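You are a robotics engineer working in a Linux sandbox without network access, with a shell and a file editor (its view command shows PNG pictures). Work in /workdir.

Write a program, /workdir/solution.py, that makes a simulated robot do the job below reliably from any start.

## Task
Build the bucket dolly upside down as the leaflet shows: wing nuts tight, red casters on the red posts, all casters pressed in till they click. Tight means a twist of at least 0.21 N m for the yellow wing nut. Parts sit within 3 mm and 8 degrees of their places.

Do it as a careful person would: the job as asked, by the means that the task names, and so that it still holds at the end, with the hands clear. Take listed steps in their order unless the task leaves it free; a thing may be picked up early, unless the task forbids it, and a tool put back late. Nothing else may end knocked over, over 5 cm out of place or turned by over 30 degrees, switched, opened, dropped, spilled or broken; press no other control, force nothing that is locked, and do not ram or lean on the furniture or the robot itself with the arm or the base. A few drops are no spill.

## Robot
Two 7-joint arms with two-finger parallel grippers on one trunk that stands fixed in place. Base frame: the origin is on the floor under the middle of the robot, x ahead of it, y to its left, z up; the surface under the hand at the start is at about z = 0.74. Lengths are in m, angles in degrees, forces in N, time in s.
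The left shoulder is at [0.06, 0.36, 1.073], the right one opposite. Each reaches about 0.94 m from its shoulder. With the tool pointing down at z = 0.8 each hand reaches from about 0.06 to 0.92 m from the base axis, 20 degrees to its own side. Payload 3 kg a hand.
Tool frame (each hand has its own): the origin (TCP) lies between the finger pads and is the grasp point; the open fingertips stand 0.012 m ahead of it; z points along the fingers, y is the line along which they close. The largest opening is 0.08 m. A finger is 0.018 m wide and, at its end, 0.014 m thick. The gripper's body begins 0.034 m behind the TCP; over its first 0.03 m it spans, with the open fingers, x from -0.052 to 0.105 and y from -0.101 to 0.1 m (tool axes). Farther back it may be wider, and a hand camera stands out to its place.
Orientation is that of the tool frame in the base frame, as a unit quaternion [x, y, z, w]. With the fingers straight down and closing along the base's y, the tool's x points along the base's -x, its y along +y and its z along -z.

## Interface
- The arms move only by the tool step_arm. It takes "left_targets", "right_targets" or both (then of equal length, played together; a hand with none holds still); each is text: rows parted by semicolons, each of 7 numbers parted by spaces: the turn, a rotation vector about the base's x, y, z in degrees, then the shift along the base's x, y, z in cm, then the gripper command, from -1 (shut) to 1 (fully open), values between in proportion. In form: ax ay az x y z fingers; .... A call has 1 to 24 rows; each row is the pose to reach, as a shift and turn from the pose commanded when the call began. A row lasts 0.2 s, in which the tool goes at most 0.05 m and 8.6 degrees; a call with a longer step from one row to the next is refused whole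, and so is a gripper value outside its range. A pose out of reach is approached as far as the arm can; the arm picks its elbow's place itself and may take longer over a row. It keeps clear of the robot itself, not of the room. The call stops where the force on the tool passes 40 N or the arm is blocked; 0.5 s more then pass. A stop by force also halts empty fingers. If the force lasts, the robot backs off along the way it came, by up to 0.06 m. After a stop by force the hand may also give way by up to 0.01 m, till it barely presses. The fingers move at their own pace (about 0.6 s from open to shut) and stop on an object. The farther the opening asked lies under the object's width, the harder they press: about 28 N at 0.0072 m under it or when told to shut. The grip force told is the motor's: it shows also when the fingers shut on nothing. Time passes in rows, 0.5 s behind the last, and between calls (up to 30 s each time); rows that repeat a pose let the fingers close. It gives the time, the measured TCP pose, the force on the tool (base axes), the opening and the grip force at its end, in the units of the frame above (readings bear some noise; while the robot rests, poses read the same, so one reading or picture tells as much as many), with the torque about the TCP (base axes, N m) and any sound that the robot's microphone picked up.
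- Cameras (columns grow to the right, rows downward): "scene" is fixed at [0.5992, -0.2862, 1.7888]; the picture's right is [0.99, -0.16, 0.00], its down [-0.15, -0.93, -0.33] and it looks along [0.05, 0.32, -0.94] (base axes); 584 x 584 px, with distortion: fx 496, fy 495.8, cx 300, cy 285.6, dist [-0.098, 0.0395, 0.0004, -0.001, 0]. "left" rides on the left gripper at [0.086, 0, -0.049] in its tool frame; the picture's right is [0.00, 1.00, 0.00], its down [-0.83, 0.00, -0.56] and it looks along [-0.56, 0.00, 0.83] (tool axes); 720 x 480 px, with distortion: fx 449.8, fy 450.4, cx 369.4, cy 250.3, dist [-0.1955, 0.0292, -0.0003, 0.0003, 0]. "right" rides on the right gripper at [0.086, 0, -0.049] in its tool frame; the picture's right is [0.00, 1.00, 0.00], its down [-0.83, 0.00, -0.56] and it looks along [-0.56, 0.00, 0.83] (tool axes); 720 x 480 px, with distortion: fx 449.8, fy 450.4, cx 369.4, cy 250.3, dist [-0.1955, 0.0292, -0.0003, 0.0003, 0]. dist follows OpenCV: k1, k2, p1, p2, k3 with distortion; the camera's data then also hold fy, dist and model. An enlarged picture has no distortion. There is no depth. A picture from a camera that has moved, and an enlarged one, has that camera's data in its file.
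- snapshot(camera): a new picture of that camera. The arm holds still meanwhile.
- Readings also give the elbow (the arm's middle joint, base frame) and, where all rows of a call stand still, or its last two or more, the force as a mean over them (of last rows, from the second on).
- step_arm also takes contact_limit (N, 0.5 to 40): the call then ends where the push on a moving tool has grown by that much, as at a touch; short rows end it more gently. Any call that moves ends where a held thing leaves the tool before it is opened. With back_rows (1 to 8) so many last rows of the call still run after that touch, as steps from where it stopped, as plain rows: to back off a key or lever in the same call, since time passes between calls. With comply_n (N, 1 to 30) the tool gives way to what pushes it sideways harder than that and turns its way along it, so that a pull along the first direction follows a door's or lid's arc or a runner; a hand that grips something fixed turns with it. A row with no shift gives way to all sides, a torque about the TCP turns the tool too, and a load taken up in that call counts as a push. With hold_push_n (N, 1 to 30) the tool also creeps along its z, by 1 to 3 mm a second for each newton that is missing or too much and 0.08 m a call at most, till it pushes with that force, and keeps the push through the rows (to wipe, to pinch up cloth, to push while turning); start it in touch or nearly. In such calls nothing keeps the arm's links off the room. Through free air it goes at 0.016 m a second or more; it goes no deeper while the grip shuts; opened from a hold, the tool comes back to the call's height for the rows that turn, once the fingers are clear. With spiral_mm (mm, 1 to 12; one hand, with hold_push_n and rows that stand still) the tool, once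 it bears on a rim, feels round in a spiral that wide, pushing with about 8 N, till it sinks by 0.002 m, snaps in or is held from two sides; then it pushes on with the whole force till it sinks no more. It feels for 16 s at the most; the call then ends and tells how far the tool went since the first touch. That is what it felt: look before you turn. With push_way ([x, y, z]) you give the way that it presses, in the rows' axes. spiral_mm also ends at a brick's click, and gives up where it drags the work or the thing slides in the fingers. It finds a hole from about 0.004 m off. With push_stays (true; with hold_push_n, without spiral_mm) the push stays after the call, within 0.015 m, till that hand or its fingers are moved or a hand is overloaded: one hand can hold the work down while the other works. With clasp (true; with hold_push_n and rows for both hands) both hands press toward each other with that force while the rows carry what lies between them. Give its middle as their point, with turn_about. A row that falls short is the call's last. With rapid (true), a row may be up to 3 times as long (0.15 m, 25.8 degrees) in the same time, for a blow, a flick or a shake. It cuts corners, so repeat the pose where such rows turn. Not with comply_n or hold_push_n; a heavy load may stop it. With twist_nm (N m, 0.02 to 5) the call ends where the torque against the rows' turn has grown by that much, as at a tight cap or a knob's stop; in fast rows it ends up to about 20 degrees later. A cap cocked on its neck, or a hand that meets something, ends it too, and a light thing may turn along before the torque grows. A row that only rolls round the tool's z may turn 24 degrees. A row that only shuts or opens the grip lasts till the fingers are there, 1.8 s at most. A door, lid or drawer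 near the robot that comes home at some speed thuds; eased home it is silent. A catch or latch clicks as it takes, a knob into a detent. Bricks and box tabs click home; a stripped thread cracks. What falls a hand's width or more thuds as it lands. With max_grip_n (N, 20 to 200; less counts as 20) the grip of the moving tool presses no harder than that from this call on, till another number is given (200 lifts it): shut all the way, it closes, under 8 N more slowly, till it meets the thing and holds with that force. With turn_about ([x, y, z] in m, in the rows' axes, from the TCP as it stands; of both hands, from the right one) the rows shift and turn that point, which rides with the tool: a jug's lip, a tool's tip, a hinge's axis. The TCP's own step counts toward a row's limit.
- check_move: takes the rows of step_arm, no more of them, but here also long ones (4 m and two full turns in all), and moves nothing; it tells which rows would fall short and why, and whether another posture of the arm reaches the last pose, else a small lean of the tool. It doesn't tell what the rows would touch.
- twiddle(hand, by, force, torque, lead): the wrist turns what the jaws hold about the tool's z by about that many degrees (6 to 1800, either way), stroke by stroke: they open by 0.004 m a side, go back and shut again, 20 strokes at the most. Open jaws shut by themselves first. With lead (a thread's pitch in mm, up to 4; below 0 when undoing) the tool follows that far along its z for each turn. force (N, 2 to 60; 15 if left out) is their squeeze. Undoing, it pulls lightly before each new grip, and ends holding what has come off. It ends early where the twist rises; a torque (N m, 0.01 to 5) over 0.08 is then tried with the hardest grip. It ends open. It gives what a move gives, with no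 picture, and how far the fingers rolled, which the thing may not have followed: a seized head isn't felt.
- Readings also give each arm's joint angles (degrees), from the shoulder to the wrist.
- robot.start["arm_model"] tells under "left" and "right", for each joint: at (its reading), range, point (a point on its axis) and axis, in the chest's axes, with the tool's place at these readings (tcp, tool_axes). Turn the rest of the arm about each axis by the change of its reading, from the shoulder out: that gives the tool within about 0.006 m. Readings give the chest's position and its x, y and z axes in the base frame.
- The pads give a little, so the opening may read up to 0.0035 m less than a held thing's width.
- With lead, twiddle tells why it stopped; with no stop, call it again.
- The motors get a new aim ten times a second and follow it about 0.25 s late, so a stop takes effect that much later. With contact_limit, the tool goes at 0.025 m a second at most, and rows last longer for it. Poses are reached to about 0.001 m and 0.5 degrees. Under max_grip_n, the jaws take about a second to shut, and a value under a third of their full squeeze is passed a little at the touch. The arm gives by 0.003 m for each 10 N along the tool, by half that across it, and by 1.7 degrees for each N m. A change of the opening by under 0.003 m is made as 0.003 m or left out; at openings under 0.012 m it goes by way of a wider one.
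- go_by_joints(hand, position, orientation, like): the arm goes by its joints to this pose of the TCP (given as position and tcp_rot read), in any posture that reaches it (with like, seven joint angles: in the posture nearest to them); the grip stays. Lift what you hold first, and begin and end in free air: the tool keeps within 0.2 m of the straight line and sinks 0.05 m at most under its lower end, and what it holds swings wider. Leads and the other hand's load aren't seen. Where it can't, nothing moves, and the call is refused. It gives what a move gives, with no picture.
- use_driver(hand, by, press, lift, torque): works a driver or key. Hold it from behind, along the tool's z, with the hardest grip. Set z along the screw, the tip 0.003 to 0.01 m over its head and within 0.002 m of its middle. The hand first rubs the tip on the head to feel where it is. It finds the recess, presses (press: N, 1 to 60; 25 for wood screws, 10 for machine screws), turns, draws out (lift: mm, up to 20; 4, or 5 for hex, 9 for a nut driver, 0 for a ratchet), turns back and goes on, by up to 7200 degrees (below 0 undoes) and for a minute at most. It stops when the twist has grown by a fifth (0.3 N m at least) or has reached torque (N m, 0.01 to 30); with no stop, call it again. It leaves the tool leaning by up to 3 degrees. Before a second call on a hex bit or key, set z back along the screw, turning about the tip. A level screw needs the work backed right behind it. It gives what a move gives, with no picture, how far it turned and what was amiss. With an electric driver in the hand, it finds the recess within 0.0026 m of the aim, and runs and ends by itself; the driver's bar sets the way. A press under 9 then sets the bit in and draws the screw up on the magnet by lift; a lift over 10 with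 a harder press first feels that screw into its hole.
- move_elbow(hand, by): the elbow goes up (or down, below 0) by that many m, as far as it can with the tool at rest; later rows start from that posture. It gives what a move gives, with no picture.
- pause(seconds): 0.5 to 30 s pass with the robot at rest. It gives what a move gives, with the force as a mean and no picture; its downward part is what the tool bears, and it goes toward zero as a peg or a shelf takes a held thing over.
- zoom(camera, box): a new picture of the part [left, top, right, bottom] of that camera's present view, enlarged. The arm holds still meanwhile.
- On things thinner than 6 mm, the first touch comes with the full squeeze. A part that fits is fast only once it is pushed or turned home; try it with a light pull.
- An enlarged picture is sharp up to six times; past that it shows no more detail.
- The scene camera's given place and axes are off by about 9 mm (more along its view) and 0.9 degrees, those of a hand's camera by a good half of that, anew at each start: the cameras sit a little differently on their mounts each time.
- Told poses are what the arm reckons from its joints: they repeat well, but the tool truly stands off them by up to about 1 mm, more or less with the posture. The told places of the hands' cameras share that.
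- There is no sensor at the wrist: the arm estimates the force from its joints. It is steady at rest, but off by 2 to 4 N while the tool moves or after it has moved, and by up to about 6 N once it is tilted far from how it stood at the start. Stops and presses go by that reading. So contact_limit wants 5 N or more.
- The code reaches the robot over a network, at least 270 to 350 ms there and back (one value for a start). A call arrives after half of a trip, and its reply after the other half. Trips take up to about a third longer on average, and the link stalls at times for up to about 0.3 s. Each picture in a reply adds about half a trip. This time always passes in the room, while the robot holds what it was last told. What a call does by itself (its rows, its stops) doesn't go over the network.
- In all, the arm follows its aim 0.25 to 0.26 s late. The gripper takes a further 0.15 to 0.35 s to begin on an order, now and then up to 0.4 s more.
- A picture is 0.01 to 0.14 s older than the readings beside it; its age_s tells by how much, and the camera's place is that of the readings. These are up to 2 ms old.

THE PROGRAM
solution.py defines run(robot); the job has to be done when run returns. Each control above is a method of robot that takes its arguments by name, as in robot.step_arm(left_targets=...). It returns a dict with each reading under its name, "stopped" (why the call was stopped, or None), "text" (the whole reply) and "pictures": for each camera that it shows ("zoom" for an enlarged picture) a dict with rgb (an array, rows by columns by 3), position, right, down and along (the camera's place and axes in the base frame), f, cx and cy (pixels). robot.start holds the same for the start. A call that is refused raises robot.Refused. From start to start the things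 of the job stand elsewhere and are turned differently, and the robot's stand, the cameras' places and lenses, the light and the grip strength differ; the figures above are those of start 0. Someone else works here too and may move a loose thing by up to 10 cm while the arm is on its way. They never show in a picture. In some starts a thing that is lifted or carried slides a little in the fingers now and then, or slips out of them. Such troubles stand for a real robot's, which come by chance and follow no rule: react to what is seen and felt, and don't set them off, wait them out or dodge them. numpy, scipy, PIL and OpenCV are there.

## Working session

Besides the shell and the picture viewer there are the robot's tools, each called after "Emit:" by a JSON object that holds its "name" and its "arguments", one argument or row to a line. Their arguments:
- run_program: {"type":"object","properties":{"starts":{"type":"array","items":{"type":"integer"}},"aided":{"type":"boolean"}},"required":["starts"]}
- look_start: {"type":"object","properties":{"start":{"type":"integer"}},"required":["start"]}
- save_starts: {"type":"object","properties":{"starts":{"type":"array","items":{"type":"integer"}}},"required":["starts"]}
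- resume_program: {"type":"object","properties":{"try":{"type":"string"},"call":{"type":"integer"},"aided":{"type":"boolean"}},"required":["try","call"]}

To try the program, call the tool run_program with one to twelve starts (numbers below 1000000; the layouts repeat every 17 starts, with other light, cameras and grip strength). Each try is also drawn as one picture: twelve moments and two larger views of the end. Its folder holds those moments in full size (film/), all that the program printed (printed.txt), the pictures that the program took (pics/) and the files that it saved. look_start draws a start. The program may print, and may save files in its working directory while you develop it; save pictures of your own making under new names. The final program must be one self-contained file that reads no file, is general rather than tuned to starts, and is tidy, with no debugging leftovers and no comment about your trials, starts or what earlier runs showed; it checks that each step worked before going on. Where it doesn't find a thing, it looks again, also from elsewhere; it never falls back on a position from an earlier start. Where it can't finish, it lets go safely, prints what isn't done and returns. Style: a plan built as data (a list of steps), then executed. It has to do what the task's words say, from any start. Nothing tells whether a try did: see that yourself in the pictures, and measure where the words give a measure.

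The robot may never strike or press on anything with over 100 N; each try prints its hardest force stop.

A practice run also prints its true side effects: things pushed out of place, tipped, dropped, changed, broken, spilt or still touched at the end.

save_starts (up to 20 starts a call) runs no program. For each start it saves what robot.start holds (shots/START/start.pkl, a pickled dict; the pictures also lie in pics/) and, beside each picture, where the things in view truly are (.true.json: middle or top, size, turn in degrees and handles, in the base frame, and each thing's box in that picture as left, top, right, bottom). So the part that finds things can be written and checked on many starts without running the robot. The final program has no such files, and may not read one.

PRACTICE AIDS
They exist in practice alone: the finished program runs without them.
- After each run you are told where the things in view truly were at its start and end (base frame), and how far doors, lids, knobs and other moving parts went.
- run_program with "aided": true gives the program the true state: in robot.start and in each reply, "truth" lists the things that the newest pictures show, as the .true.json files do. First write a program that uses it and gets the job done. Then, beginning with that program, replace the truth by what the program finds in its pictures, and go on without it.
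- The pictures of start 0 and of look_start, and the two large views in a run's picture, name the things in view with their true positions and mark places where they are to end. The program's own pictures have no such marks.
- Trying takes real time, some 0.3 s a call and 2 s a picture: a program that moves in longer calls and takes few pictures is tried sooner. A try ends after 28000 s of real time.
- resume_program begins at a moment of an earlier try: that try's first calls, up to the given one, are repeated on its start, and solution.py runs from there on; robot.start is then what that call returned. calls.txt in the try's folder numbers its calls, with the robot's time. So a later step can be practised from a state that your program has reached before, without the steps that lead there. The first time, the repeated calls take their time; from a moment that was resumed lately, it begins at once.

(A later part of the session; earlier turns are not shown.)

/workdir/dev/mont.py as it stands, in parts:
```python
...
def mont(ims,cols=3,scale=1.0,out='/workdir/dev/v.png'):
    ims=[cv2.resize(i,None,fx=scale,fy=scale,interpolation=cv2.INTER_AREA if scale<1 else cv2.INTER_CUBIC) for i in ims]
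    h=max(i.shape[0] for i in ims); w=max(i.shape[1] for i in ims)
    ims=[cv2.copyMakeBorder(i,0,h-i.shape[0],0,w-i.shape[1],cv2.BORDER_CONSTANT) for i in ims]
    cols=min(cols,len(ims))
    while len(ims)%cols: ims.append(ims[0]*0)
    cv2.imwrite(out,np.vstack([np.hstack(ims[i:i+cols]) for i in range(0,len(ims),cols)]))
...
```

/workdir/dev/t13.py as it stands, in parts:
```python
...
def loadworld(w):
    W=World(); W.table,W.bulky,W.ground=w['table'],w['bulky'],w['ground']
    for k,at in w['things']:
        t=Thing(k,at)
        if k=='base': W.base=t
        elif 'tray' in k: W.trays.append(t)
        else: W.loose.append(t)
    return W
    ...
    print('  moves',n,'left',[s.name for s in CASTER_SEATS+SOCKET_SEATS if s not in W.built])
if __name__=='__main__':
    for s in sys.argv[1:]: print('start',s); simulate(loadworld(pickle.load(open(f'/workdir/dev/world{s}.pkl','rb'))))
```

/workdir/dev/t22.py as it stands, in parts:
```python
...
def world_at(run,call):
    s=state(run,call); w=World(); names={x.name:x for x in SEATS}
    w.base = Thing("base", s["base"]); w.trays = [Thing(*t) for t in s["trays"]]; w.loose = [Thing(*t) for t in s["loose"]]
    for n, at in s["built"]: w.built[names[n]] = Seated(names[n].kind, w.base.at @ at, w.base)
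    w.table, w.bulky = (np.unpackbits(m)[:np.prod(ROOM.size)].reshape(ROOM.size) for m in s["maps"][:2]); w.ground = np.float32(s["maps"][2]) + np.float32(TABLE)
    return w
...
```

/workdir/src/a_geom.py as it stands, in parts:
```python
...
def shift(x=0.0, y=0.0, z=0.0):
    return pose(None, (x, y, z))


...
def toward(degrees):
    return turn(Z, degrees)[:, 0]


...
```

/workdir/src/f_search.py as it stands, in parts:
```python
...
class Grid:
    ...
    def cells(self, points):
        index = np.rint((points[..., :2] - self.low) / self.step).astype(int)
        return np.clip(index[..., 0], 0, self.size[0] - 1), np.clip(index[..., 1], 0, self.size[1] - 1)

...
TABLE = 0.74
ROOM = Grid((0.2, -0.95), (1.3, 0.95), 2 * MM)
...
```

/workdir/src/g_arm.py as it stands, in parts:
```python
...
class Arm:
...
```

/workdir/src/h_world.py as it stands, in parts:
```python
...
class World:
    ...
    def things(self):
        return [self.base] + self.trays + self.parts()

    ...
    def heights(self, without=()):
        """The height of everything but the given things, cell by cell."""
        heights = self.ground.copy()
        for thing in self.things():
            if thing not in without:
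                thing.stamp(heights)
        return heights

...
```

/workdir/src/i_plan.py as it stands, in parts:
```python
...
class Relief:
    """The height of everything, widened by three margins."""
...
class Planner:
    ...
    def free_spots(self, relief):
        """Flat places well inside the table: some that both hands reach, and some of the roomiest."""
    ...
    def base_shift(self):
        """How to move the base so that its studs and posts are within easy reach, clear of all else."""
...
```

Emit:
{"name": "run_program", "arguments": {
  "starts": [0,1,3,4,6,9,11,12,13,15,16],
  "aided": true
}}

```text
start 0: the program ran to its end; ended at 74 s after 29 calls; force stops 0; side effects: none; picture: runs/021_start0/film.png
truly, at the start (base frame, m): dolly base middle [0.737, -0.006, 0.773], turned 3.0 degrees; three-armed brace middle [0.81, 0.27, 0.755], turned -90.0 degrees; white caster socket middle [0.847, 0.375, 0.756], turned -90.0 degrees; white caster socket middle [0.69, 0.387, 0.756], turned 63.0 degrees; white caster socket middle [0.6, 0.22, 0.76], turned -90.0 degrees; white caster socket middle [0.617, 0.269, 0.76], turned 17.0 degrees; white caster socket middle [0.556, 0.254, 0.756], turned 74.0 degrees; yellow wing nut middle [0.575, 0.385, 0.749], turned -83.0 degrees; yellow wing nut middle [0.743, 0.384, 0.749], turned 135.0 degrees; yellow wing nut middle [0.705, 0.22, 0.753], turned 0.0 degrees; grey caster middle [0.602, -0.248, 0.791], turned -90.0 degrees; red caster middle [0.806, -0.344, 0.756], turned 5.0 degrees; grey caster middle [0.726, -0.271, 0.759], turned 46.0 degrees; grey caster middle [0.834, -0.248, 0.76], turned 0.0 degrees; red caster middle [0.917, -0.274, 0.756], turned -45.0 degrees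; grey socket tray middle [0.73, 0.27, 0.748], turned -90.0 degrees
truly, at the end (base frame, m): dolly base middle [0.737, -0.006, 0.773], turned 3.0 degrees; three-armed brace middle [0.81, 0.27, 0.755], turned -90.0 degrees; white caster socket middle [0.847, 0.375, 0.756], turned -90.0 degrees; white caster socket middle [0.69, 0.387, 0.756], turned 63.0 degrees; white caster socket middle [0.6, 0.22, 0.76], turned -90.0 degrees; white caster socket middle [0.617, 0.269, 0.76], turned 17.0 degrees; white caster socket middle [0.556, 0.254, 0.756], turned 74.0 degrees; yellow wing nut middle [0.575, 0.385, 0.749], turned -83.0 degrees; yellow wing nut middle [0.743, 0.384, 0.749], turned 135.0 degrees; yellow wing nut middle [0.705, 0.22, 0.753], turned 0.0 degrees; grey caster middle [0.602, -0.248, 0.791], turned -90.0 degrees; red caster middle [0.806, -0.344, 0.756], turned 5.0 degrees; grey caster middle [0.726, -0.271, 0.759], turned 46.0 degrees; grey caster middle [0.834, -0.248, 0.76], turned 0.0 degrees; red caster middle [0.917, -0.274, 0.756], turned -45.0 degrees

start 1: the program ran to its end; ended at 71 s after 29 calls; force stops 0; side effects: none; picture: runs/021_start1/film.png
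truly, at the start (base frame, m): dolly base middle [0.686, -0.046, 0.773], turned -91.0 degrees; three-armed brace middle [0.824, 0.211, 0.755], turned -92.0 degrees; white caster socket middle [0.757, 0.339, 0.756], turned 113.0 degrees; white caster socket middle [0.6, 0.268, 0.76], turned -158.0 degrees; white caster socket middle [0.613, 0.168, 0.76], turned -92.0 degrees; white caster socket middle [0.562, 0.336, 0.756], turned -92.0 degrees; white caster socket middle [0.622, 0.338, 0.756], turned 16.0 degrees; yellow wing nut middle [0.726, 0.287, 0.753], turned 0.0 degrees; yellow wing nut middle [0.735, 0.242, 0.753], turned -167.0 degrees; yellow wing nut middle [0.718, 0.164, 0.753], turned -2.0 degrees; grey caster middle [0.603, -0.295, 0.791], turned -93.0 degrees; red caster middle [0.708, -0.38, 0.756], turned -144.0 degrees; grey caster middle [0.731, -0.302, 0.791], turned -93.0 degrees; grey caster middle [0.795, -0.306, 0.791], turned -93.0 degrees; red caster middle [0.859, -0.31, 0.791], turned -93.0 degrees; grey socket tray middle [0.744, 0.214, 0.748], turned -92.0 degrees
truly, at the end (base frame, m): dolly base middle [0.686, -0.046, 0.773], turned -91.0 degrees; three-armed brace middle [0.824, 0.211, 0.755], turned -92.0 degrees; white caster socket middle [0.757, 0.339, 0.756], turned 113.0 degrees; white caster socket middle [0.6, 0.268, 0.76], turned -158.0 degrees; white caster socket middle [0.613, 0.168, 0.76], turned -92.0 degrees; white caster socket middle [0.562, 0.336, 0.756], turned -92.0 degrees; white caster socket middle [0.622, 0.338, 0.756], turned 16.0 degrees; yellow wing nut middle [0.726, 0.287, 0.753], turned 0.0 degrees; yellow wing nut middle [0.735, 0.242, 0.753], turned -167.0 degrees; yellow wing nut middle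 [0.718, 0.164, 0.753], turned -2.0 degrees; grey caster middle [0.603, -0.295, 0.791], turned -93.0 degrees; red caster middle [0.708, -0.38, 0.756], turned -144.0 degrees; grey caster middle [0.731, -0.302, 0.791], turned -93.0 degrees; grey caster middle [0.795, -0.306, 0.791], turned -93.0 degrees; red caster middle [0.859, -0.31, 0.791], turned -93.0 degrees

start 3: the program ran to its end; ended at 74 s after 29 calls; force stops 0; side effects: none; picture: runs/021_start3/film.png
truly, at the start (base frame, m): dolly base middle [0.71, -0.149, 0.773], turned 177.0 degrees; three-armed brace middle [0.81, 0.12, 0.755], turned -90.0 degrees; white caster socket middle [0.661, 0.234, 0.756], turned -171.0 degrees; white caster socket middle [0.715, 0.114, 0.76], turned 139.0 degrees; white caster socket middle [0.6, 0.07, 0.76], turned -90.0 degrees; white caster socket middle [0.65, 0.17, 0.76], turned -90.0 degrees; white caster socket middle [0.642, 0.087, 0.76], turned -104.0 degrees; yellow wing nut middle [0.584, 0.132, 0.753], turned 67.0 degrees; yellow wing nut middle [0.727, 0.237, 0.749], turned -40.0 degrees; yellow wing nut middle [0.705, 0.07, 0.753], turned 0.0 degrees; grey caster middle [0.602, -0.398, 0.791], turned -90.0 degrees; red caster middle [0.811, -0.497, 0.756], turned 116.0 degrees; grey caster middle [0.729, -0.426, 0.76], turned -114.0 degrees; grey caster middle [0.794, -0.398, 0.791], turned -90.0 degrees; red caster middle [0.858, -0.398, 0.791], turned -90.0 degrees; grey socket tray middle [0.73, 0.12, 0.748], turned -90.0 degrees
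truly, at the end (base frame, m): dolly base middle [0.71, -0.149, 0.773], turned 177.0 degrees; three-armed brace middle [0.81, 0.12, 0.755], turned -90.0 degrees; white caster socket middle [0.661, 0.234, 0.756], turned -171.0 degrees; white caster socket middle [0.715, 0.114, 0.76], turned 139.0 degrees; white caster socket middle [0.6, 0.07, 0.76], turned -90.0 degrees; white caster socket middle [0.65, 0.17, 0.76], turned -90.0 degrees; white caster socket middle [0.642, 0.087, 0.76], turned -104.0 degrees; yellow wing nut middle [0.584, 0.132, 0.753], turned 67.0 degrees; yellow wing nut middle [0.727, 0.237, 0.749], turned -40.0 degrees; yellow wing nut middle [0.705, 0.07, 0.753], turned 0.0 degrees; grey caster middle [0.602, -0.398, 0.791], turned -90.0 degrees; red caster middle [0.811, -0.497, 0.756], turned 116.0 degrees; grey caster middle [0.729, -0.426, 0.76], turned -114.0 degrees; grey caster middle [0.794, -0.398, 0.791], turned -90.0 degrees; red caster middle [0.858, -0.398, 0.791], turned -90.0 degrees

start 4: the program ran to its end; ended at 75 s after 29 calls; force stops 0; side effects: none; picture: runs/021_start4/film.png
truly, at the start (base frame, m): dolly base middle [0.715, -0.16, 0.773], turned -85.0 degrees; three-armed brace middle [0.81, 0.12, 0.755], turned -90.0 degrees; white caster socket middle [0.649, 0.12, 0.76], turned -43.0 degrees; white caster socket middle [0.612, 0.216, 0.756], turned 35.0 degrees; white caster socket middle [0.6, 0.07, 0.76], turned -90.0 degrees; white caster socket middle [0.664, 0.186, 0.76], turned -10.0 degrees; white caster socket middle [0.71, 0.171, 0.76], turned -52.0 degrees; yellow wing nut middle [0.696, 0.238, 0.749], turned 23.0 degrees; yellow wing nut middle [0.755, 0.234,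 0.749], turned -11.0 degrees; yellow wing nut middle [0.705, 0.07, 0.753], turned 0.0 degrees; grey caster middle [0.602, -0.398, 0.791], turned -90.0 degrees; red caster middle [0.666, -0.398, 0.791], turned -90.0 degrees; grey caster middle [0.783, -0.368, 0.76], turned -93.0 degrees; grey caster middle [0.809, -0.432, 0.76], turned -119.0 degrees; red caster middle [0.913, -0.439, 0.756], turned 106.0 degrees; teal caster tray middle [0.73, -0.395, 0.757], turned -90.0 degrees
truly, at the end (base frame, m): dolly base middle [0.715, -0.16, 0.773], turned -85.0 degrees; three-armed brace middle [0.81, 0.12, 0.755], turned -90.0 degrees; white caster socket middle [0.649, 0.12, 0.76], turned -43.0 degrees; white caster socket middle [0.612, 0.216, 0.756], turned 35.0 degrees; white caster socket middle [0.6, 0.07, 0.76], turned -90.0 degrees; white caster socket middle [0.664, 0.186, 0.76], turned -10.0 degrees; white caster socket middle [0.71, 0.171, 0.76], turned -52.0 degrees; yellow wing nut middle [0.696, 0.238, 0.749], turned 23.0 degrees; yellow wing nut middle [0.755, 0.234, 0.749], turned -11.0 degrees; yellow wing nut middle [0.705, 0.07, 0.753], turned 0.0 degrees; grey caster middle [0.602, -0.398, 0.791], turned -90.0 degrees; red caster middle [0.666, -0.398, 0.791], turned -90.0 degrees; grey caster middle [0.783, -0.368, 0.76], turned -93.0 degrees; grey caster middle [0.809, -0.432, 0.76], turned -119.0 degrees; red caster middle [0.913, -0.439, 0.756], turned 106.0 degrees

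start 6: the program ran to its end; ended at 70 s after 29 calls; force stops 0; side effects: none; picture: runs/021_start6/film.png
truly, at the start (base frame, m): dolly base middle [0.698, -0.057, 0.773], turned -82.0 degrees; three-armed brace middle [0.81, 0.22, 0.755], turned -90.0 degrees; white caster socket middle [0.73, 0.338, 0.756], turned 32.0 degrees; white caster socket middle [0.673, 0.317, 0.756], turned -164.0 degrees; white caster socket middle [0.6, 0.17, 0.76], turned -90.0 degrees; white caster socket middle [0.558, 0.25, 0.756], turned 46.0 degrees; white caster socket middle [0.561, 0.338, 0.756], turned 4.0 degrees; yellow wing nut middle [0.705, 0.27, 0.753], turned 0.0 degrees; yellow wing nut middle [0.705, 0.22, 0.753], turned 0.0 degrees; yellow wing nut middle [0.705, 0.17, 0.753], turned 0.0 degrees; grey caster middle [0.602, -0.298, 0.791], turned -90.0 degrees; red caster middle [0.666, -0.298, 0.791], turned -90.0 degrees; grey caster middle [0.736, -0.398, 0.756], turned 89.0 degrees; grey caster middle [0.797, -0.316, 0.76], turned 27.0 degrees; red caster middle [0.88, -0.313, 0.766], turned -52.0 degrees; grey socket tray middle [0.73, 0.22, 0.748], turned -90.0 degrees
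truly, at the end (base frame, m): dolly base middle [0.698, -0.057, 0.773], turned -82.0 degrees; three-armed brace middle [0.81, 0.22, 0.755], turned -90.0 degrees; white caster socket middle [0.73, 0.338, 0.756], turned 32.0 degrees; white caster socket middle [0.673, 0.317, 0.756], turned -164.0 degrees; white caster socket middle [0.6, 0.17, 0.76], turned -90.0 degrees; white caster socket middle [0.558, 0.25, 0.756], turned 46.0 degrees; white caster socket middle [0.561, 0.338, 0.756], turned 4.0 degrees; yellow wing nut middle [0.705, 0.27, 0.753], turned 0.0 degrees; yellow wing nut middle [0.705, 0.22, 0.753], turned 0.0 degrees; yellow wing nut middle [0.705, 0.17, 0.753], turned 0.0 degrees; grey caster middle [0.602, -0.298, 0.791], turned -90.0 degrees; red caster middle [0.666, -0.298, 0.791], turned -90.0 degrees; grey caster middle [0.736, -0.398, 0.756], turned 89.0 degrees; grey caster middle [0.797, -0.316, 0.76], turned 27.0 degrees; red caster middle [0.88, -0.313, 0.766], turned -52.0 degrees

start 9: the program ran to its end; ended at 71 s after 29 calls; force stops 0; side effects: none; picture: runs/021_start9/film.png
truly, at the start (base frame, m): dolly base middle [0.765, -0.087, 0.773], turned -92.0 degrees; three-armed brace middle [0.81, 0.17, 0.755], turned -90.0 degrees; white caster socket middle [0.586, 0.242, 0.76], turned -176.0 degrees; white caster socket middle [0.651, 0.287, 0.756], turned 57.0 degrees; white caster socket middle [0.6, 0.12, 0.76], turned -90.0 degrees; white caster socket middle [0.774, 0.284, 0.756], turned 160.0 degrees; white caster socket middle [0.633, 0.18, 0.76], turned 34.0 degrees; yellow wing nut middle [0.679, 0.219, 0.753], turned -86.0 degrees; yellow wing nut middle [0.698, 0.18, 0.753],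 turned 2.0 degrees; yellow wing nut middle [0.705, 0.12, 0.753], turned 0.0 degrees; grey caster middle [0.602, -0.348, 0.791], turned -90.0 degrees; red caster middle [0.669, -0.423, 0.755], turned -117.0 degrees; grey caster middle [0.774, -0.356, 0.759], turned 16.0 degrees; grey caster middle [0.863, -0.411, 0.763], turned 70.0 degrees; red caster middle [0.881, -0.316, 0.766], turned 38.0 degrees; grey socket tray middle [0.73, 0.17, 0.748], turned -90.0 degrees
truly, at the end (base frame, m): dolly base middle [0.765, -0.087, 0.773], turned -92.0 degrees; three-armed brace middle [0.81, 0.17, 0.755], turned -90.0 degrees; white caster socket middle [0.586, 0.242, 0.76], turned -176.0 degrees; white caster socket middle [0.651, 0.287, 0.756], turned 57.0 degrees; white caster socket middle [0.6, 0.12, 0.76], turned -90.0 degrees; white caster socket middle [0.774, 0.284, 0.756], turned 160.0 degrees; white caster socket middle [0.633, 0.18, 0.76], turned 34.0 degrees; yellow wing nut middle [0.679, 0.219, 0.753], turned -86.0 degrees; yellow wing nut middle [0.698, 0.18, 0.753], turned 2.0 degrees; yellow wing nut middle [0.705, 0.12, 0.753], turned 0.0 degrees; grey caster middle [0.602, -0.348, 0.791], turned -90.0 degrees; red caster middle [0.669, -0.423, 0.755], turned -117.0 degrees; grey caster middle [0.774, -0.356, 0.759], turned 16.0 degrees; grey caster middle [0.863, -0.411, 0.763], turned 70.0 degrees; red caster middle [0.881, -0.316, 0.766], turned 38.0 degrees

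start 11: the program ran to its end; ended at 73 s after 29 calls; force stops 0; side effects: none; picture: runs/021_start11/film.png
truly, at the start (base frame, m): dolly base middle [0.661, -0.097, 0.773], turned -179.0 degrees; three-armed brace middle [0.81, 0.17, 0.755], turned -90.0 degrees; white caster socket middle [0.87, 0.286, 0.756], turned 50.0 degrees; white caster socket middle [0.651, 0.219, 0.76], turned -151.0 degrees; white caster socket middle [0.6, 0.12, 0.76], turned -90.0 degrees; white caster socket middle [0.751, 0.274, 0.756], turned 1.0 degrees; white caster socket middle [0.561, 0.209, 0.756], turned -89.0 degrees; yellow wing nut middle [0.7, 0.28, 0.749], turned 107.0 degrees; yellow wing nut middle [0.581, 0.285, 0.749], turned 26.0 degrees; yellow wing nut middle [0.705, 0.12, 0.753], turned 0.0 degrees; grey caster middle [0.595, -0.354, 0.791], turned -88.0 degrees; red caster middle [0.675, -0.325, 0.76], turned -174.0 degrees; grey caster middle [0.746, -0.436, 0.756], turned -147.0 degrees; grey caster middle [0.822, -0.374, 0.759], turned 70.0 degrees; red caster middle [0.893, -0.399, 0.756], turned 118.0 degrees; teal caster tray middle [0.723, -0.347, 0.757], turned -88.0 degrees
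truly, at the end (base frame, m): dolly base middle [0.661, -0.097, 0.773], turned -179.0 degrees; three-armed brace middle [0.81, 0.17, 0.755], turned -90.0 degrees; white caster socket middle [0.87, 0.286, 0.756], turned 50.0 degrees; white caster socket middle [0.651, 0.219, 0.76], turned -151.0 degrees; white caster socket middle [0.6, 0.12, 0.76], turned -90.0 degrees; white caster socket middle [0.751, 0.274, 0.756], turned 1.0 degrees; white caster socket middle [0.561, 0.209, 0.756], turned -89.0 degrees; yellow wing nut middle [0.7, 0.28, 0.749], turned 107.0 degrees; yellow wing nut middle [0.581, 0.285, 0.749], turned 26.0 degrees; yellow wing nut middle [0.705, 0.12, 0.753], turned 0.0 degrees; grey caster middle [0.595, -0.354, 0.791], turned -88.0 degrees; red caster middle [0.675, -0.325, 0.76], turned -174.0 degrees; grey caster middle [0.746, -0.436, 0.756], turned -147.0 degrees; grey caster middle [0.822, -0.374, 0.759], turned 70.0 degrees; red caster middle [0.893, -0.399, 0.756], turned 118.0 degrees

start 12: the program ran to its end; ended at 72 s after 29 calls; force stops 0; side effects: none; picture: runs/021_start12/film.png
truly, at the start (base frame, m): dolly base middle [0.742, -0.144, 0.773], turned -88.0 degrees; three-armed brace middle [0.825, 0.104, 0.755], turned -85.0 degrees; white caster socket middle [0.559, 0.178, 0.756], turned 127.0 degrees; white caster socket middle [0.83, 0.237, 0.756], turned 148.0 degrees; white caster socket middle [0.6, 0.07, 0.76], turned -90.0 degrees; white caster socket middle [0.616, 0.235, 0.756], turned 109.0 degrees; white caster socket middle [0.62, 0.137, 0.76], turned 39.0 degrees; yellow wing nut middle [0.731, 0.119, 0.753], turned -13.0 degrees; yellow wing nut middle [0.558, 0.109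, 0.749], turned -96.0 degrees; yellow wing nut middle [0.705, 0.07, 0.753], turned 0.0 degrees; grey caster middle [0.598, -0.392, 0.791], turned -90.0 degrees; red caster middle [0.753, -0.364, 0.762], turned 160.0 degrees; grey caster middle [0.821, -0.495, 0.756], turned -177.0 degrees; grey caster middle [0.903, -0.451, 0.76], turned 170.0 degrees; red caster middle [0.855, -0.348, 0.762], turned 81.0 degrees; teal caster tray middle [0.726, -0.389, 0.757], turned -90.0 degrees
truly, at the end (base frame, m): dolly base middle [0.742, -0.144, 0.773], turned -88.0 degrees; three-armed brace middle [0.825, 0.104, 0.755], turned -85.0 degrees; white caster socket middle [0.559, 0.178, 0.756], turned 127.0 degrees; white caster socket middle [0.83, 0.237, 0.756], turned 148.0 degrees; white caster socket middle [0.6, 0.07, 0.76], turned -90.0 degrees; white caster socket middle [0.616, 0.235, 0.756], turned 109.0 degrees; white caster socket middle [0.62, 0.137, 0.76], turned 39.0 degrees; yellow wing nut middle [0.731, 0.119, 0.753], turned -13.0 degrees; yellow wing nut middle [0.558, 0.109, 0.749], turned -96.0 degrees; yellow wing nut middle [0.705, 0.07, 0.753], turned 0.0 degrees; grey caster middle [0.598, -0.392, 0.791], turned -90.0 degrees; red caster middle [0.753, -0.364, 0.762], turned 160.0 degrees; grey caster middle [0.821, -0.495, 0.756], turned -177.0 degrees; grey caster middle [0.903, -0.451, 0.76], turned 170.0 degrees; red caster middle [0.855, -0.348, 0.762], turned 81.0 degrees

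start 13: the program ran to its end; ended at 76 s after 29 calls; force stops 0; side effects: none; picture: runs/021_start13/film.png
truly, at the start (base frame, m): dolly base middle [0.788, -0.074, 0.773], turned 90.0 degrees; three-armed brace middle [0.81, 0.22, 0.755], turned -90.0 degrees; white caster socket middle [0.584, 0.21, 0.76], turned 86.0 degrees; white caster socket middle [0.732, 0.315, 0.756], turned 127.0 degrees; white caster socket middle [0.6, 0.17, 0.76], turned -90.0 degrees; white caster socket middle [0.653, 0.316, 0.756], turned 136.0 degrees; white caster socket middle [0.68, 0.228, 0.76], turned 133.0 degrees; yellow wing nut middle [0.778, 0.317, 0.749], turned 170.0 degrees; yellow wing nut middle [0.604, 0.323, 0.749], turned -115.0 degrees; yellow wing nut middle [0.705, 0.17, 0.753], turned 0.0 degrees; grey caster middle [0.602, -0.298, 0.791], turned -90.0 degrees; red caster middle [0.664, -0.37, 0.757], turned 68.0 degrees; grey caster middle [0.755, -0.389, 0.758], turned 170.0 degrees; grey caster middle [0.799, -0.289, 0.791], turned 164.0 degrees; red caster middle [0.858, -0.298, 0.791], turned -90.0 degrees; teal caster tray middle [0.73, -0.295, 0.757], turned -90.0 degrees
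truly, at the end (base frame, m): dolly base middle [0.788, -0.074, 0.773], turned 90.0 degrees; three-armed brace middle [0.81, 0.22, 0.755], turned -90.0 degrees; white caster socket middle [0.584, 0.21, 0.76], turned 86.0 degrees; white caster socket middle [0.732, 0.315, 0.756], turned 127.0 degrees; white caster socket middle [0.6, 0.17, 0.76], turned -90.0 degrees; white caster socket middle [0.653, 0.316, 0.756], turned 136.0 degrees; white caster socket middle [0.68, 0.228, 0.76], turned 133.0 degrees; yellow wing nut middle [0.778, 0.317, 0.749], turned 170.0 degrees; yellow wing nut middle [0.604, 0.323, 0.749], turned -115.0 degrees; yellow wing nut middle [0.705, 0.17, 0.753], turned 0.0 degrees; grey caster middle [0.602, -0.298, 0.791], turned -90.0 degrees; red caster middle [0.664, -0.37, 0.757], turned 68.0 degrees; grey caster middle [0.755, -0.389, 0.758], turned 170.0 degrees; grey caster middle [0.799, -0.289, 0.791], turned 164.0 degrees; red caster middle [0.858, -0.298, 0.791], turned -90.0 degrees

start 15: the program ran to its end; ended at 76 s after 29 calls; force stops 0; side effects: none; picture: runs/021_start15/film.png
truly, at the start (base frame, m): dolly base middle [0.748, -0.021, 0.773], turned -89.0 degrees; three-armed brace middle [0.81, 0.27, 0.755], turned -90.0 degrees; white caster socket middle [0.646, 0.369, 0.756], turned 34.0 degrees; white caster socket middle [0.571, 0.369, 0.756], turned -8.0 degrees; white caster socket middle [0.6, 0.22, 0.76], turned -90.0 degrees; white caster socket middle [0.657, 0.301, 0.76], turned -25.0 degrees; white caster socket middle [0.718, 0.389, 0.756], turned -107.0 degrees; yellow wing nut middle [0.799, 0.386, 0.749], turned -103.0 degrees; yellow wing nut middle [0.72, 0.301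, 0.753], turned -30.0 degrees; yellow wing nut middle [0.705, 0.22, 0.753], turned 0.0 degrees; grey caster middle [0.602, -0.248, 0.791], turned -90.0 degrees; red caster middle [0.666, -0.248, 0.791], turned -90.0 degrees; grey caster middle [0.755, -0.329, 0.755], turned -41.0 degrees; grey caster middle [0.794, -0.248, 0.791], turned -90.0 degrees; red caster middle [0.899, -0.298, 0.763], turned 154.0 degrees; grey socket tray middle [0.73, 0.27, 0.748], turned -90.0 degrees
truly, at the end (base frame, m): dolly base middle [0.748, -0.021, 0.773], turned -89.0 degrees; three-armed brace middle [0.81, 0.27, 0.755], turned -90.0 degrees; white caster socket middle [0.646, 0.369, 0.756], turned 34.0 degrees; white caster socket middle [0.571, 0.369, 0.756], turned -8.0 degrees; white caster socket middle [0.6, 0.22, 0.76], turned -90.0 degrees; white caster socket middle [0.657, 0.301, 0.76], turned -25.0 degrees; white caster socket middle [0.718, 0.389, 0.756], turned -107.0 degrees; yellow wing nut middle [0.799, 0.386, 0.749], turned -103.0 degrees; yellow wing nut middle [0.72, 0.301, 0.753], turned -30.0 degrees; yellow wing nut middle [0.705, 0.22, 0.753], turned 0.0 degrees; grey caster middle [0.602, -0.248, 0.791], turned -90.0 degrees; red caster middle [0.666, -0.248, 0.791], turned -90.0 degrees; grey caster middle [0.755, -0.329, 0.755], turned -41.0 degrees; grey caster middle [0.794, -0.248, 0.791], turned -90.0 degrees; red caster middle [0.899, -0.298, 0.763], turned 154.0 degrees

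start 16: the program ran to its end; ended at 75 s after 29 calls; force stops 0; side effects: none; picture: runs/021_start16/film.png
truly, at the start (base frame, m): dolly base middle [0.754, -0.058, 0.773], turned -90.0 degrees; three-armed brace middle [0.809, 0.22, 0.755], turned -90.0 degrees; white caster socket middle [0.83, 0.337, 0.756], turned -1.0 degrees; white caster socket middle [0.6, 0.22, 0.76], turned -90.0 degrees; white caster socket middle [0.6, 0.17, 0.76], turned -90.0 degrees; white caster socket middle [0.629, 0.273, 0.76], turned -23.0 degrees; white caster socket middle [0.585, 0.283, 0.76], turned -102.0 degrees; yellow wing nut middle [0.72, 0.29, 0.753], turned -48.0 degrees; yellow wing nut middle [0.641, 0.317, 0.749], turned -14.0 degrees; yellow wing nut middle [0.705, 0.17, 0.753], turned 0.0 degrees; grey caster middle [0.602, -0.298, 0.791], turned -90.0 degrees; red caster middle [0.693, -0.288, 0.76], turned 159.0 degrees; grey caster middle [0.676, -0.381, 0.756], turned -19.0 degrees; grey caster middle [0.794, -0.298, 0.791], turned -90.0 degrees; red caster middle [0.876, -0.271, 0.766], turned -177.0 degrees; grey socket tray middle [0.73, 0.22, 0.748], turned -90.0 degrees
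truly, at the end (base frame, m): dolly base middle [0.754, -0.058, 0.773], turned -90.0 degrees; three-armed brace middle [0.809, 0.22, 0.755], turned -90.0 degrees; white caster socket middle [0.83, 0.337, 0.756], turned -1.0 degrees; white caster socket middle [0.6, 0.22, 0.76], turned -90.0 degrees; white caster socket middle [0.6, 0.17, 0.76], turned -90.0 degrees; white caster socket middle [0.629, 0.273, 0.76], turned -23.0 degrees; white caster socket middle [0.585, 0.283, 0.76], turned -102.0 degrees; yellow wing nut middle [0.72, 0.29, 0.753], turned -48.0 degrees; yellow wing nut middle [0.641, 0.317, 0.749], turned -14.0 degrees; yellow wing nut middle [0.705, 0.17, 0.753], turned 0.0 degrees; grey caster middle [0.602, -0.298, 0.791], turned -90.0 degrees; red caster middle [0.693, -0.288, 0.76], turned 159.0 degrees; grey caster middle [0.676, -0.381, 0.756], turned -19.0 degrees; grey caster middle [0.794, -0.298, 0.791], turned -90.0 degrees; red caster middle [0.876, -0.271, 0.766], turned -177.0 degrees
```

```bash
cd /workdir; for s in 0 1 3 4 6 9 11 12 13 15 16; do echo "-- $s"; grep -E "seek|TROUBLE" runs/021_start$s/log.txt | sed 's/\.0//g; s/  seek //' | cut -c1-170 | tr '\n' ';'; echo; done
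cd dev; cat > mkw.py <<'E'
from t22 import *
for s in sys.argv[1:]:
    w=world_at(f'021_start{s}',999)
    pickle.dump(dict(table=w.table,bulky=w.bulky,ground=w.ground,things=[(t.kind,t.at) for t in w.things()]),open(f'world{s}.pkl','wb'))
E
OMP_NUM_THREADS=1 python mkw.py 0 1 3 4 6 9 11 12 13 15 16
export OMP_NUM_THREADS=1; (python t13.py 0 1 2 3 4 6 7 9 > sim_a.txt 2>&1 &) ; (python t13.py 10 11 12 13 14 15 16 > sim_b.txt 2>&1 &)
```

```text
-- 0
brace 1 [[795, 270, 759, 0]] [1s];socket 5 [[847, 375, 749, 0], [690, 388, 749, 0], [556, 254, 749, 0], [617, 269, 753, 0], [600, 220, 753, 0]] [1s];nut 3 [[575, 386, 746, 0], [705, 220, 750, 0], [743, 384, 746, 0]] [1s];red caster 2 [[906, -290, 755, 81], [810, -363, 754, 91]] [2s];grey caster 3 [[742, -283, 759, 86], [835, -268, 764, 90], [602, -250, 811, 0]] [3s];
-- 1
brace 1 [[809, 211, 759, 0]] [1s];socket 5 [[622, 339, 749, 1], [562, 336, 749, 0], [757, 339, 749, 0], [612, 168, 753, 0], [600, 268, 753, 0]] [1s];nut 3 [[718, 165, 750, 0], [726, 288, 750, 0], [735, 242, 750, 0]] [6s];red caster 2 [[694, -366, 759, 78], [858, -312, 811, 0]] [3s];grey caster 3 [[730, -304, 811, 0], [794, -308, 811, 0], [604, -299, 797, 51]] [29s];
-- 3
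brace 1 [[796, 120, 759, 0]] [1s];socket 5 [[662, 235, 749, 0], [650, 170, 753, 0], [715, 114, 753, 0], [642, 87, 753, 0], [600, 70, 753, 0]] [1s];nut 3 [[728, 238, 746, 0], [705, 71, 750, 0], [584, 133, 750, 0]] [6s];red caster 2 [[828, -487, 755, 90], [858, -400, 811, 0]] [2s];grey caster 3 [[710, -420, 759, 91], [602, -400, 811, 0], [794, -400, 811, 0]] [4s];
-- 4
brace 1 [[796, 120, 759, 0]] [0s];socket 5 [[601, 70, 753, 0], [650, 120, 753, 0], [613, 216, 749, 0], [665, 186, 753, 0], [711, 171, 753, 0]] [1s];nut 3 [[756, 235, 746, 0], [696, 239, 746, 0], [705, 70, 750, 0]] [6s];red caster 2 [[933, -433, 753, 91], [666, -400, 811, 0]] [3s];grey caster 3 [[762, -368, 762, 88], [791, -424, 760, 90], [602, -400, 811, 0]] [4s];
-- 6
brace 1 [[795, 221, 759, 0]] [1s];socket 5 [[561, 339, 749, 0], [731, 340, 749, 0], [558, 252, 749, 0], [600, 171, 753, 0], [673, 318, 749, 0]] [1s];nut 3 [[705, 272, 750, 0], [705, 221, 750, 0], [705, 171, 750, 0]] [6s];red caster 2 [[866, -326, 761, 101], [665, -299, 811, 0]] [2s];grey caster 3 [[601, -299, 811, 0], [808, -332, 761, 86], [755, -395, 757, 91]] [5s];
-- 9
brace 1 [[796, 170, 759, 0]] [1s];socket 5 [[587, 242, 753, 0], [774, 284, 749, 0], [652, 288, 749, 0], [634, 180, 753, 0], [600, 120, 753, 0]] [1s];nut 3 [[699, 180, 750, 0], [706, 120, 750, 0], [680, 219, 750, 0]] [7s];red caster 2 [[650, -417, 756, 84], [897, -331, 759, 89]] [3s];grey caster 3 [[601, -350, 811, 0], [882, -414, 758, 100], [780, -375, 761, 88]] [4s];
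-- 11
brace 1 [[795, 170, 759, 0]] [1s];socket 5 [[870, 286, 749, 0], [751, 274, 749, 0], [561, 209, 749, 0], [651, 220, 753, 0], [600, 120, 753, 0]] [1s];nut 3 [[700, 280, 746, 0], [705, 120, 750, 0], [581, 285, 746, 0]] [1s];red caster 2 [[670, -305, 763, 86], [910, -388, 753, 90]] [2s];grey caster 3 [[732, -420, 760, 79], [595, -355, 811, 0], [841, -378, 759, 87]] [4s];
-- 12
brace 1 [[811, 101, 759, 0]] [1s];socket 5 [[831, 235, 749, 0], [616, 234, 749, 0], [560, 177, 749, 0], [621, 135, 753, 0], [601, 69, 753, 0]] [1s];nut 3 [[732, 118, 750, 0], [706, 69, 750, 0], [559, 108, 746, 0]] [6s];red caster 2 [[759, -345, 764, 81], [876, -351, 762, 82]] [3s];grey caster 3 [[819, -476, 754, 89], [598, -395, 811, 0], [904, -432, 758, 98]] [6s];
-- 13
brace 1 [[795, 219, 759, 0]] [1s];socket 5 [[600, 169, 753, 0], [584, 209, 753, 0], [680, 227, 753, 0], [653, 316, 749, 0], [732, 314, 749, 0]] [1s];nut 3 [[778, 317, 746, 0], [705, 169, 750, 0], [603, 323, 746, 0]] [5s];red caster 2 [[858, -300, 811, 0], [684, -376, 755, 93]] [3s];grey caster 3 [[799, -291, 806, 0], [602, -301, 811, 0], [757, -370, 759, 85]] [29s];
-- 15
brace 1 [[795, 271, 759, 0]] [1s];socket 5 [[571, 369, 749, 0], [718, 390, 749, 0], [656, 301, 753, 0], [600, 220, 753, 0], [646, 369, 749, 0]] [1s];nut 3 [[798, 386, 746, 0], [720, 302, 750, 0], [705, 221, 750, 0]] [5s];red caster 2 [[906, -278, 757, 101], [666, -250, 811, 0]] [3s];grey caster 3 [[602, -250, 811, 0], [744, -345, 755, 87], [794, -250, 811, 0]] [55s];
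-- 16
brace 1 [[796, 220, 759, 0]] [1s];socket 5 [[831, 336, 749, 1], [601, 170, 753, 0], [586, 282, 753, 0], [630, 273, 753, 0], [601, 220, 753, 0]] [1s];nut 3 [[642, 317, 746, 0], [706, 170, 750, 0], [721, 290, 750, 0]] [6s];red caster 2 [[873, -252, 761, 95], [699, -269, 759, 90]] [3s];grey caster 3 [[602, -300, 811, 0], [794, -300, 811, 0], [672, -400, 755, 91]] [3s];
```

```bash
cd /workdir/dev; for i in $(seq 56); do pgrep -f t13.py >/dev/null || break; sleep 10; done; grep -h -E "^start|TROUBLE|moves|NO ROUTE|Error|turn|press" sim_a.txt sim_b.txt | sed 's/np.float64//g' | tr '\n' ' ' | sed 's/start /\nstart /g' | cut -c1-330
```

```text
start 0   turn [('left', 300), ('left', 300), ('left', 300)]   TROUBLE no place takes the grey caster as it is held   press [(1.3), (1.1), (1.0), (1.5)]   moves 14 left ['caster 2'] 
start 1   turn [('left', 300), ('left', 300), ('left', 300)]   press [(1.4), (1.4), (1.3), (0.6), (1.2)]   moves 14 left [] 
start 2   TROUBLE no grasp brings the red caster to its seat   turn [('right', 300), ('right', 300), ('right', 300)]   TROUBLE no grasp brings the red caster to its seat   press [(1.3), (1.5), (1.4), (0.6)]   moves 15 left ['caster 4'] 
start 3   turn [('right', 300), ('right', 300), ('right', 300)]   press [(1.4), (1.5), (1.5), (1.1), (0.6)]   moves 16 left [] 
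start 4   turn [('right', 300), ('right', 300), ('right', 300)]   press [(1.3), (1.4), (1.4), (1.3), (0.6)]   moves 17 left [] 
start 6   turn [('left', 300), ('left', 300), ('left', 300)]   press [(1.4), (1.5), (1.3), (0.6), (1.3)]   moves 20 left [] 
start 7   turn [('left', 300), ('left', 300), ('left', 300)]   press [(0.6), (1.3), (1.8), (1.5), (1.2)]   moves 22 left [] 
start 9   turn [('right', 300), ('left', 300), ('right', 300)]   press [(1.4), (1.5), (1.4), (0.6), (1.3)]   moves 18 left [] 
start 10   turn [('right', 300), ('right', 300), ('right', 300)]   press [(1.4), (1.5), (1.3), (0.6), (1.3)]   moves 18 left [] 
start 11   turn [('left', 300), ('left', 300), ('left', 300)]   press [(1.3), (1.4), (1.4), (1.3), (0.6)]   moves 17 left [] 
start 12   turn [('right', 300), ('right', 300), ('right', 300)]   press [(1.4), (1.5), (1.3), (0.6), (1.3)]   moves 17 left [] 
start 13   turn [('left', 300), ('left', 300), ('left', 300)]   press [(0.9), (0.9), (1.0)]   moves 23 left ['caster 1', 'caster 4'] 
start 14   TROUBLE no grasp brings the grey caster to its seat   turn [('right', 300), ('right', 300), ('right', 300)]   press [(1.3), (1.5), (1.5), (1.3), (0.6)]   moves 19 left [] 
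start 15   turn [('left', 300), ('left', 300), ('left', 300)]   press [(1.3), (0.6), (1.3), (1.3), (1.3)]   moves 17 left [] 
start 16   turn [('left', 300), ('left', 300), ('right', 300)]   press [(1.5), (1.3), (1.3), (0.6), (1.5)]   moves 16 left [] 
```

```bash
cd /workdir/dev; cat sim_a.txt sim_b.txt | awk '/^start/{p=($2==0||$2==2||$2==13||$2==7)} p' | grep -v "turn\|press\|handle" | cut -c1-200 | sed 's/ tw [-0-9]* bend [0-9]*//g'
```

```text
start 0
shift [-0.075  0.04   0.   ] [738.  -18.3 739. ] yaw 3.41
  r red caster  t81 w50/78 c20.6 (0.90,-0.28) lean 17@15 sl 5 -> a cup* c9.1 t0 (0.72,-0.24) lean 56@97 sl 99 rows 29,19 10s
  l grey caster t0 w30/39 c2.9 (0.60,-0.25) lean 10@-91 sl 16 -> caster 5 c1.8 t0 (0.79,0.06) lean 10@-87 sl 34 rows 12,11 2s
  r red caster  t0 w30/39 c2.9 (0.72,-0.23) lean 0@127 sl 133 -> caster 4 c1.8 t0 (0.74,-0.08) lean 0@-48 sl 72 rows 14,6 1s
  r grey caster t90 w50/59 c9.2 (0.84,-0.27) lean 30@92 sl 16 -> caster 1 c7.8 t0 (0.65,0.15) lean 60@123 sl 21 rows 11,30 5s
  r red caster  t91 w50/59 c9.7 (0.81,-0.37) lean 41@96 sl 11 -> caster 3 c6.4 t0 (0.58,-0.10) lean 50@108 sl 200 rows 34,27 5s
  TROUBLE no place takes the grey caster as it is held
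  moves 14 left ['caster 2']
start 2
shift [-0.095 -0.05   0.   ] [ 781.  -102.   740.5] yaw -95.72
  TROUBLE no grasp brings the red caster to its seat
  r socket      t0 w26/35 c7.7 (0.76,0.18) lean 47@14 sl 7 -> socket 5 c4.1 t0 (0.72,-0.28) lean 47@-96 sl 80 rows 17,19 0s
  r grey caster t0 w30/39 c2.1 (0.65,-0.34) lean 0@4 sl 217 -> caster 1 c1.5 t0 (0.82,-0.17) lean 0@19 sl 25 rows 6,9 1s
  r red caster  t82 w50/59 c9.2 (0.72,-0.41) lean 22@-102 sl 119 -> caster 3 c7.8 t0 (0.57,-0.06) lean 62@80 sl 245 rows 6,11 7s
  r grey caster t95 w50/59 c12.9 (0.82,-0.39) lean 7@-70 sl 46 -> a free spot* c11.4 t91 (0.67,-0.03) lean 1@-60 sl 113 rows 10,15 6s
  r grey caster t91 w50/59 c7.2 (0.67,-0.03) lean 51@-80 sl 29 -> caster 2 c3.7 t0 (0.73,-0.02) lean 44@61 sl 122 rows 17,17 1s
  r grey caster t89 w50/56 c15.4 (0.74,-0.36) lean 9@169 sl 88 -> a free spot* c11.3 t91 (0.61,0.02) lean 11@-75 sl 110 rows 9,23 6s
  r grey caster t91 w50/59 c7.2 (0.61,0.03) lean 41@-75 sl 50 -> caster 5 c5.9 t0 (0.70,-0.28) lean 50@54 sl 199 rows 4,19 1s
  TROUBLE no grasp brings the red caster to its seat
  moves 15 left ['caster 4']
start 7
shift [-0.095  0.03   0.   ] [788.1 -43.8 740.1] yaw 90.02
  r red caster  t118 w10/16 c17.9 (0.92,-0.33) lean 34@27 sl 23 -> a free spot* c8.8 t118 (0.60,-0.36) lean 34@27 sl 262 rows 18,13 3s
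  r grey caster t0 w30/39 c5.1 (0.65,-0.29) lean 10@-86 sl 201 -> caster 2 c2.4 t0 (0.65,-0.15) lean 10@-90 sl 166 rows 18,6 1s
  r red caster  t118 w10/16 c13.6 (0.61,-0.36) lean 3@-58 sl 257 -> a free spot* c17.3 t91 (0.73,0.19) lean 29@15 sl 5 rows 6,25 10s
  l red caster  t91 w50/59 c11.0 (0.78,0.22) lean 1@-165 sl 64 -> a free spot* c9.7 t91 (0.66,0.40) lean 1@-165 sl 194 rows 16,5 5s
  l red caster  t91 w50/59 c6.4 (0.66,0.40) lean 41@-165 sl 43 -> caster 4 c5.0 t0 (0.81,0.07) lean 50@-60 sl 76 rows 6,14 1s
  r red caster  t79 w50/56 c14.5 (0.72,-0.37) lean 15@57 sl 156 -> a free spot* c14.6 t91 (0.64,-0.06) lean 6@122 sl 153 rows 20,27 9s
  l red caster  t91 w50/59 c11.6 (0.64,-0.06) lean 1@135 sl 86 -> a free spot* c10.9 t91 (0.80,0.20) lean 1@15 sl 45 rows 19,21 5s
  l red caster  t91 w50/59 c6.9 (0.80,0.20) lean 46@15 sl 99 -> caster 3 c4.4 t0 (0.81,-0.08) lean 45@-60 sl 25 rows 6,18 1s
  r grey caster t114 w10/19 c15.4 (0.72,-0.29) lean 24@-43 sl 172 -> a free spot* c12.5 t59 (0.73,0.19) lean 31@30 sl 7 rows 14,38 5s
  l grey caster t59 w30/39 c6.2 (0.77,0.22) lean 14@-150 sl 36 -> caster 5 c5.3 t0 (0.65,0.11) lean 45@-60 sl 204 rows 16,13 1s
  r grey caster t87 w50/57 c17.2 (0.86,-0.25) lean 12@-57 sl 8 -> a free spot* c8.5 t86 (0.64,-0.06) lean 12@168 sl 120 rows 20,23 4s
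  l grey caster t86 w50/59 c13.1 (0.64,-0.06) lean 5@-75 sl 103 -> a free spot* c12.3 t91 (0.76,0.23) lean 1@-105 sl 84 rows 18,22 3s
  l grey caster t91 w50/59 c8.2 (0.76,0.23) lean 41@-105 sl 47 -> caster 1 c6.2 t0 (0.57,-0.01) lean 50@-90 sl 206 rows 6,23 3s
  moves 22 left []
start 13
shift [-0.125  0.06   0.   ] [801.  -74.6 738.9] yaw 89.63
  l nut         t0 w4/18 c16.7 (0.77,0.32) lean 18@-66 sl 110 -> wing nut 2 c1.7 t0 (0.70,-0.05) lean 10@-75 sl 66 rows 15,14 6s
  r grey caster t0 w30/39 c3.5 (0.60,-0.30) lean 0@0 sl 259 -> caster 2 c2.4 t0 (0.63,-0.15) lean 0@-163 sl 197 rows 18,6 1s
  r grey caster t0 w30/39 c3.3 (0.80,-0.29) lean 0@-94 sl 59 -> caster 5 c2.9 t0 (0.63,0.12) lean 0@-163 sl 67 rows 14,12 1s
  r red caster  t0 w30/39 c3.3 (0.86,-0.30) lean 0@11 sl 6 -> caster 3 c1.6 t0 (0.78,-0.10) lean 0@-163 sl 38 rows 14,7 1s
  r red caster  t93 w50/56 c14.0 (0.68,-0.38) lean 7@95 sl 169 -> a free spot* c8.0 t93 (0.66,-0.06) lean 7@80 sl 148 rows 7,16 7s
  r red caster  t93 w50/56 c12.2 (0.66,-0.06) lean 8@163 sl 113 -> a free spot* c6.6 t93 (0.66,-0.06) lean 8@163 sl 113 rows 2,1 7s
  r red caster  t93 w50/56 c12.0 (0.66,-0.06) lean 8@163 sl 113 -> a free spot* c6.6 t93 (0.66,-0.06) lean 8@163 sl 113 rows 1,1 8s
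  r red caster  t93 w50/56 c12.0 (0.66,-0.06) lean 8@163 sl 113 -> a free spot* c6.6 t93 (0.66,-0.06) lean 8@163 sl 113 rows 1,1 6s
  r red caster  t93 w50/56 c12.0 (0.66,-0.06) lean 8@163 sl 113 -> a free spot* c6.6 t93 (0.66,-0.06) lean 8@163 sl 113 rows 1,1 7s
  r red caster  t93 w50/56 c12.0 (0.66,-0.06) lean 8@163 sl 113 -> a free spot* c6.6 t93 (0.66,-0.06) lean 8@163 sl 113 rows 1,1 8s
  r red caster  t93 w50/56 c12.0 (0.66,-0.06) lean 8@163 sl 113 -> a free spot* c6.6 t93 (0.66,-0.06) lean 8@163 sl 113 rows 1,1 8s
  r red caster  t93 w50/56 c12.0 (0.66,-0.06) lean 8@163 sl 113 -> a free spot* c6.6 t93 (0.66,-0.06) lean 8@163 sl 113 rows 1,1 9s
  r red caster  t93 w50/56 c12.0 (0.66,-0.06) lean 8@163 sl 113 -> a free spot* c6.6 t93 (0.66,-0.06) lean 8@163 sl 113 rows 1,1 10s
  r red caster  t93 w50/56 c12.0 (0.66,-0.06) lean 8@163 sl 113 -> a free spot* c6.6 t93 (0.66,-0.06) lean 8@163 sl 113 rows 1,1 9s
  r red caster  t93 w50/56 c12.0 (0.66,-0.06) lean 8@163 sl 113 -> a free spot* c6.6 t93 (0.66,-0.06) lean 8@163 sl 113 rows 1,1 10s
  moves 23 left ['caster 1', 'caster 4']
```

```bash
cd /workdir/dev; cat > t23.py <<'E'
from t13 import *
def draw(W,P=None,marks=()):
    h=W.heights(); im=cv2.applyColorMap(np.uint8(np.clip((h-TABLE)/.16,0,1)**.6*255),cv2.COLORMAP_TURBO); im[(W.table==0)&(h<TABLE+.015)]=0
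    im=cv2.resize(im,None,fx=2,fy=2,interpolation=cv2.INTER_NEAREST); px=lambda p:tuple(int(2*v) for v in ROOM.cells(np.array(p))[::-1])
    for y in(.36,-.36):
        for r in(.8,.887):
            for a in range(-90,90): cv2.circle(im,px(np.array([.06,y,0])+r*toward(a)),1,(255,255,255),-1)
    if P:
        for s in P.free_spots(Relief(h)): cv2.circle(im,px(s),5,(255,0,255),-1)
    for m in marks: cv2.circle(im,px(m),7,(255,255,255),2)
    return np.ascontiguousarray(im[230:900,250:1600][::-1,::-1])
if __name__=='__main__':
    ims=[]
    for s in sys.argv[1:]:
        W=loadworld(pickle.load(open(f'/workdir/dev/world{s}.pkl','rb'))); arms=[Arm(Fake,'left'),Arm(Fake,'right')]; P=Planner(W,arms); m=P.base_shift()
        if m is not None: W.base.at=shift(*m)@W.base.at
        ims.append(draw(W,P)); cv2.putText(ims[-1],s,(10,40),0,1.3,(255,255,255),2)
    mont(ims,2,.7)
E
OMP_NUM_THREADS=1 python t23.py 0 2 13 14; python - <<'E'
import cv2,numpy as np
a=cv2.imread('v.png'); b=[cv2.imread(f'/workdir/runs/014_start2/{n}.png') for n in('full','tr')]+[cv2.imread('/workdir/runs/014_start2/rt0.png')]
b=np.hstack([cv2.resize(i,(int(i.shape[1]*540/i.shape[0]),540)) for i in b]); w=max(a.shape[1],b.shape[1])
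cv2.imwrite('v.png',np.vstack([np.pad(i,((0,0),(0,w-i.shape[1]),(0,0))) for i in(a,b)]))
E
```

```text
(no output)
```

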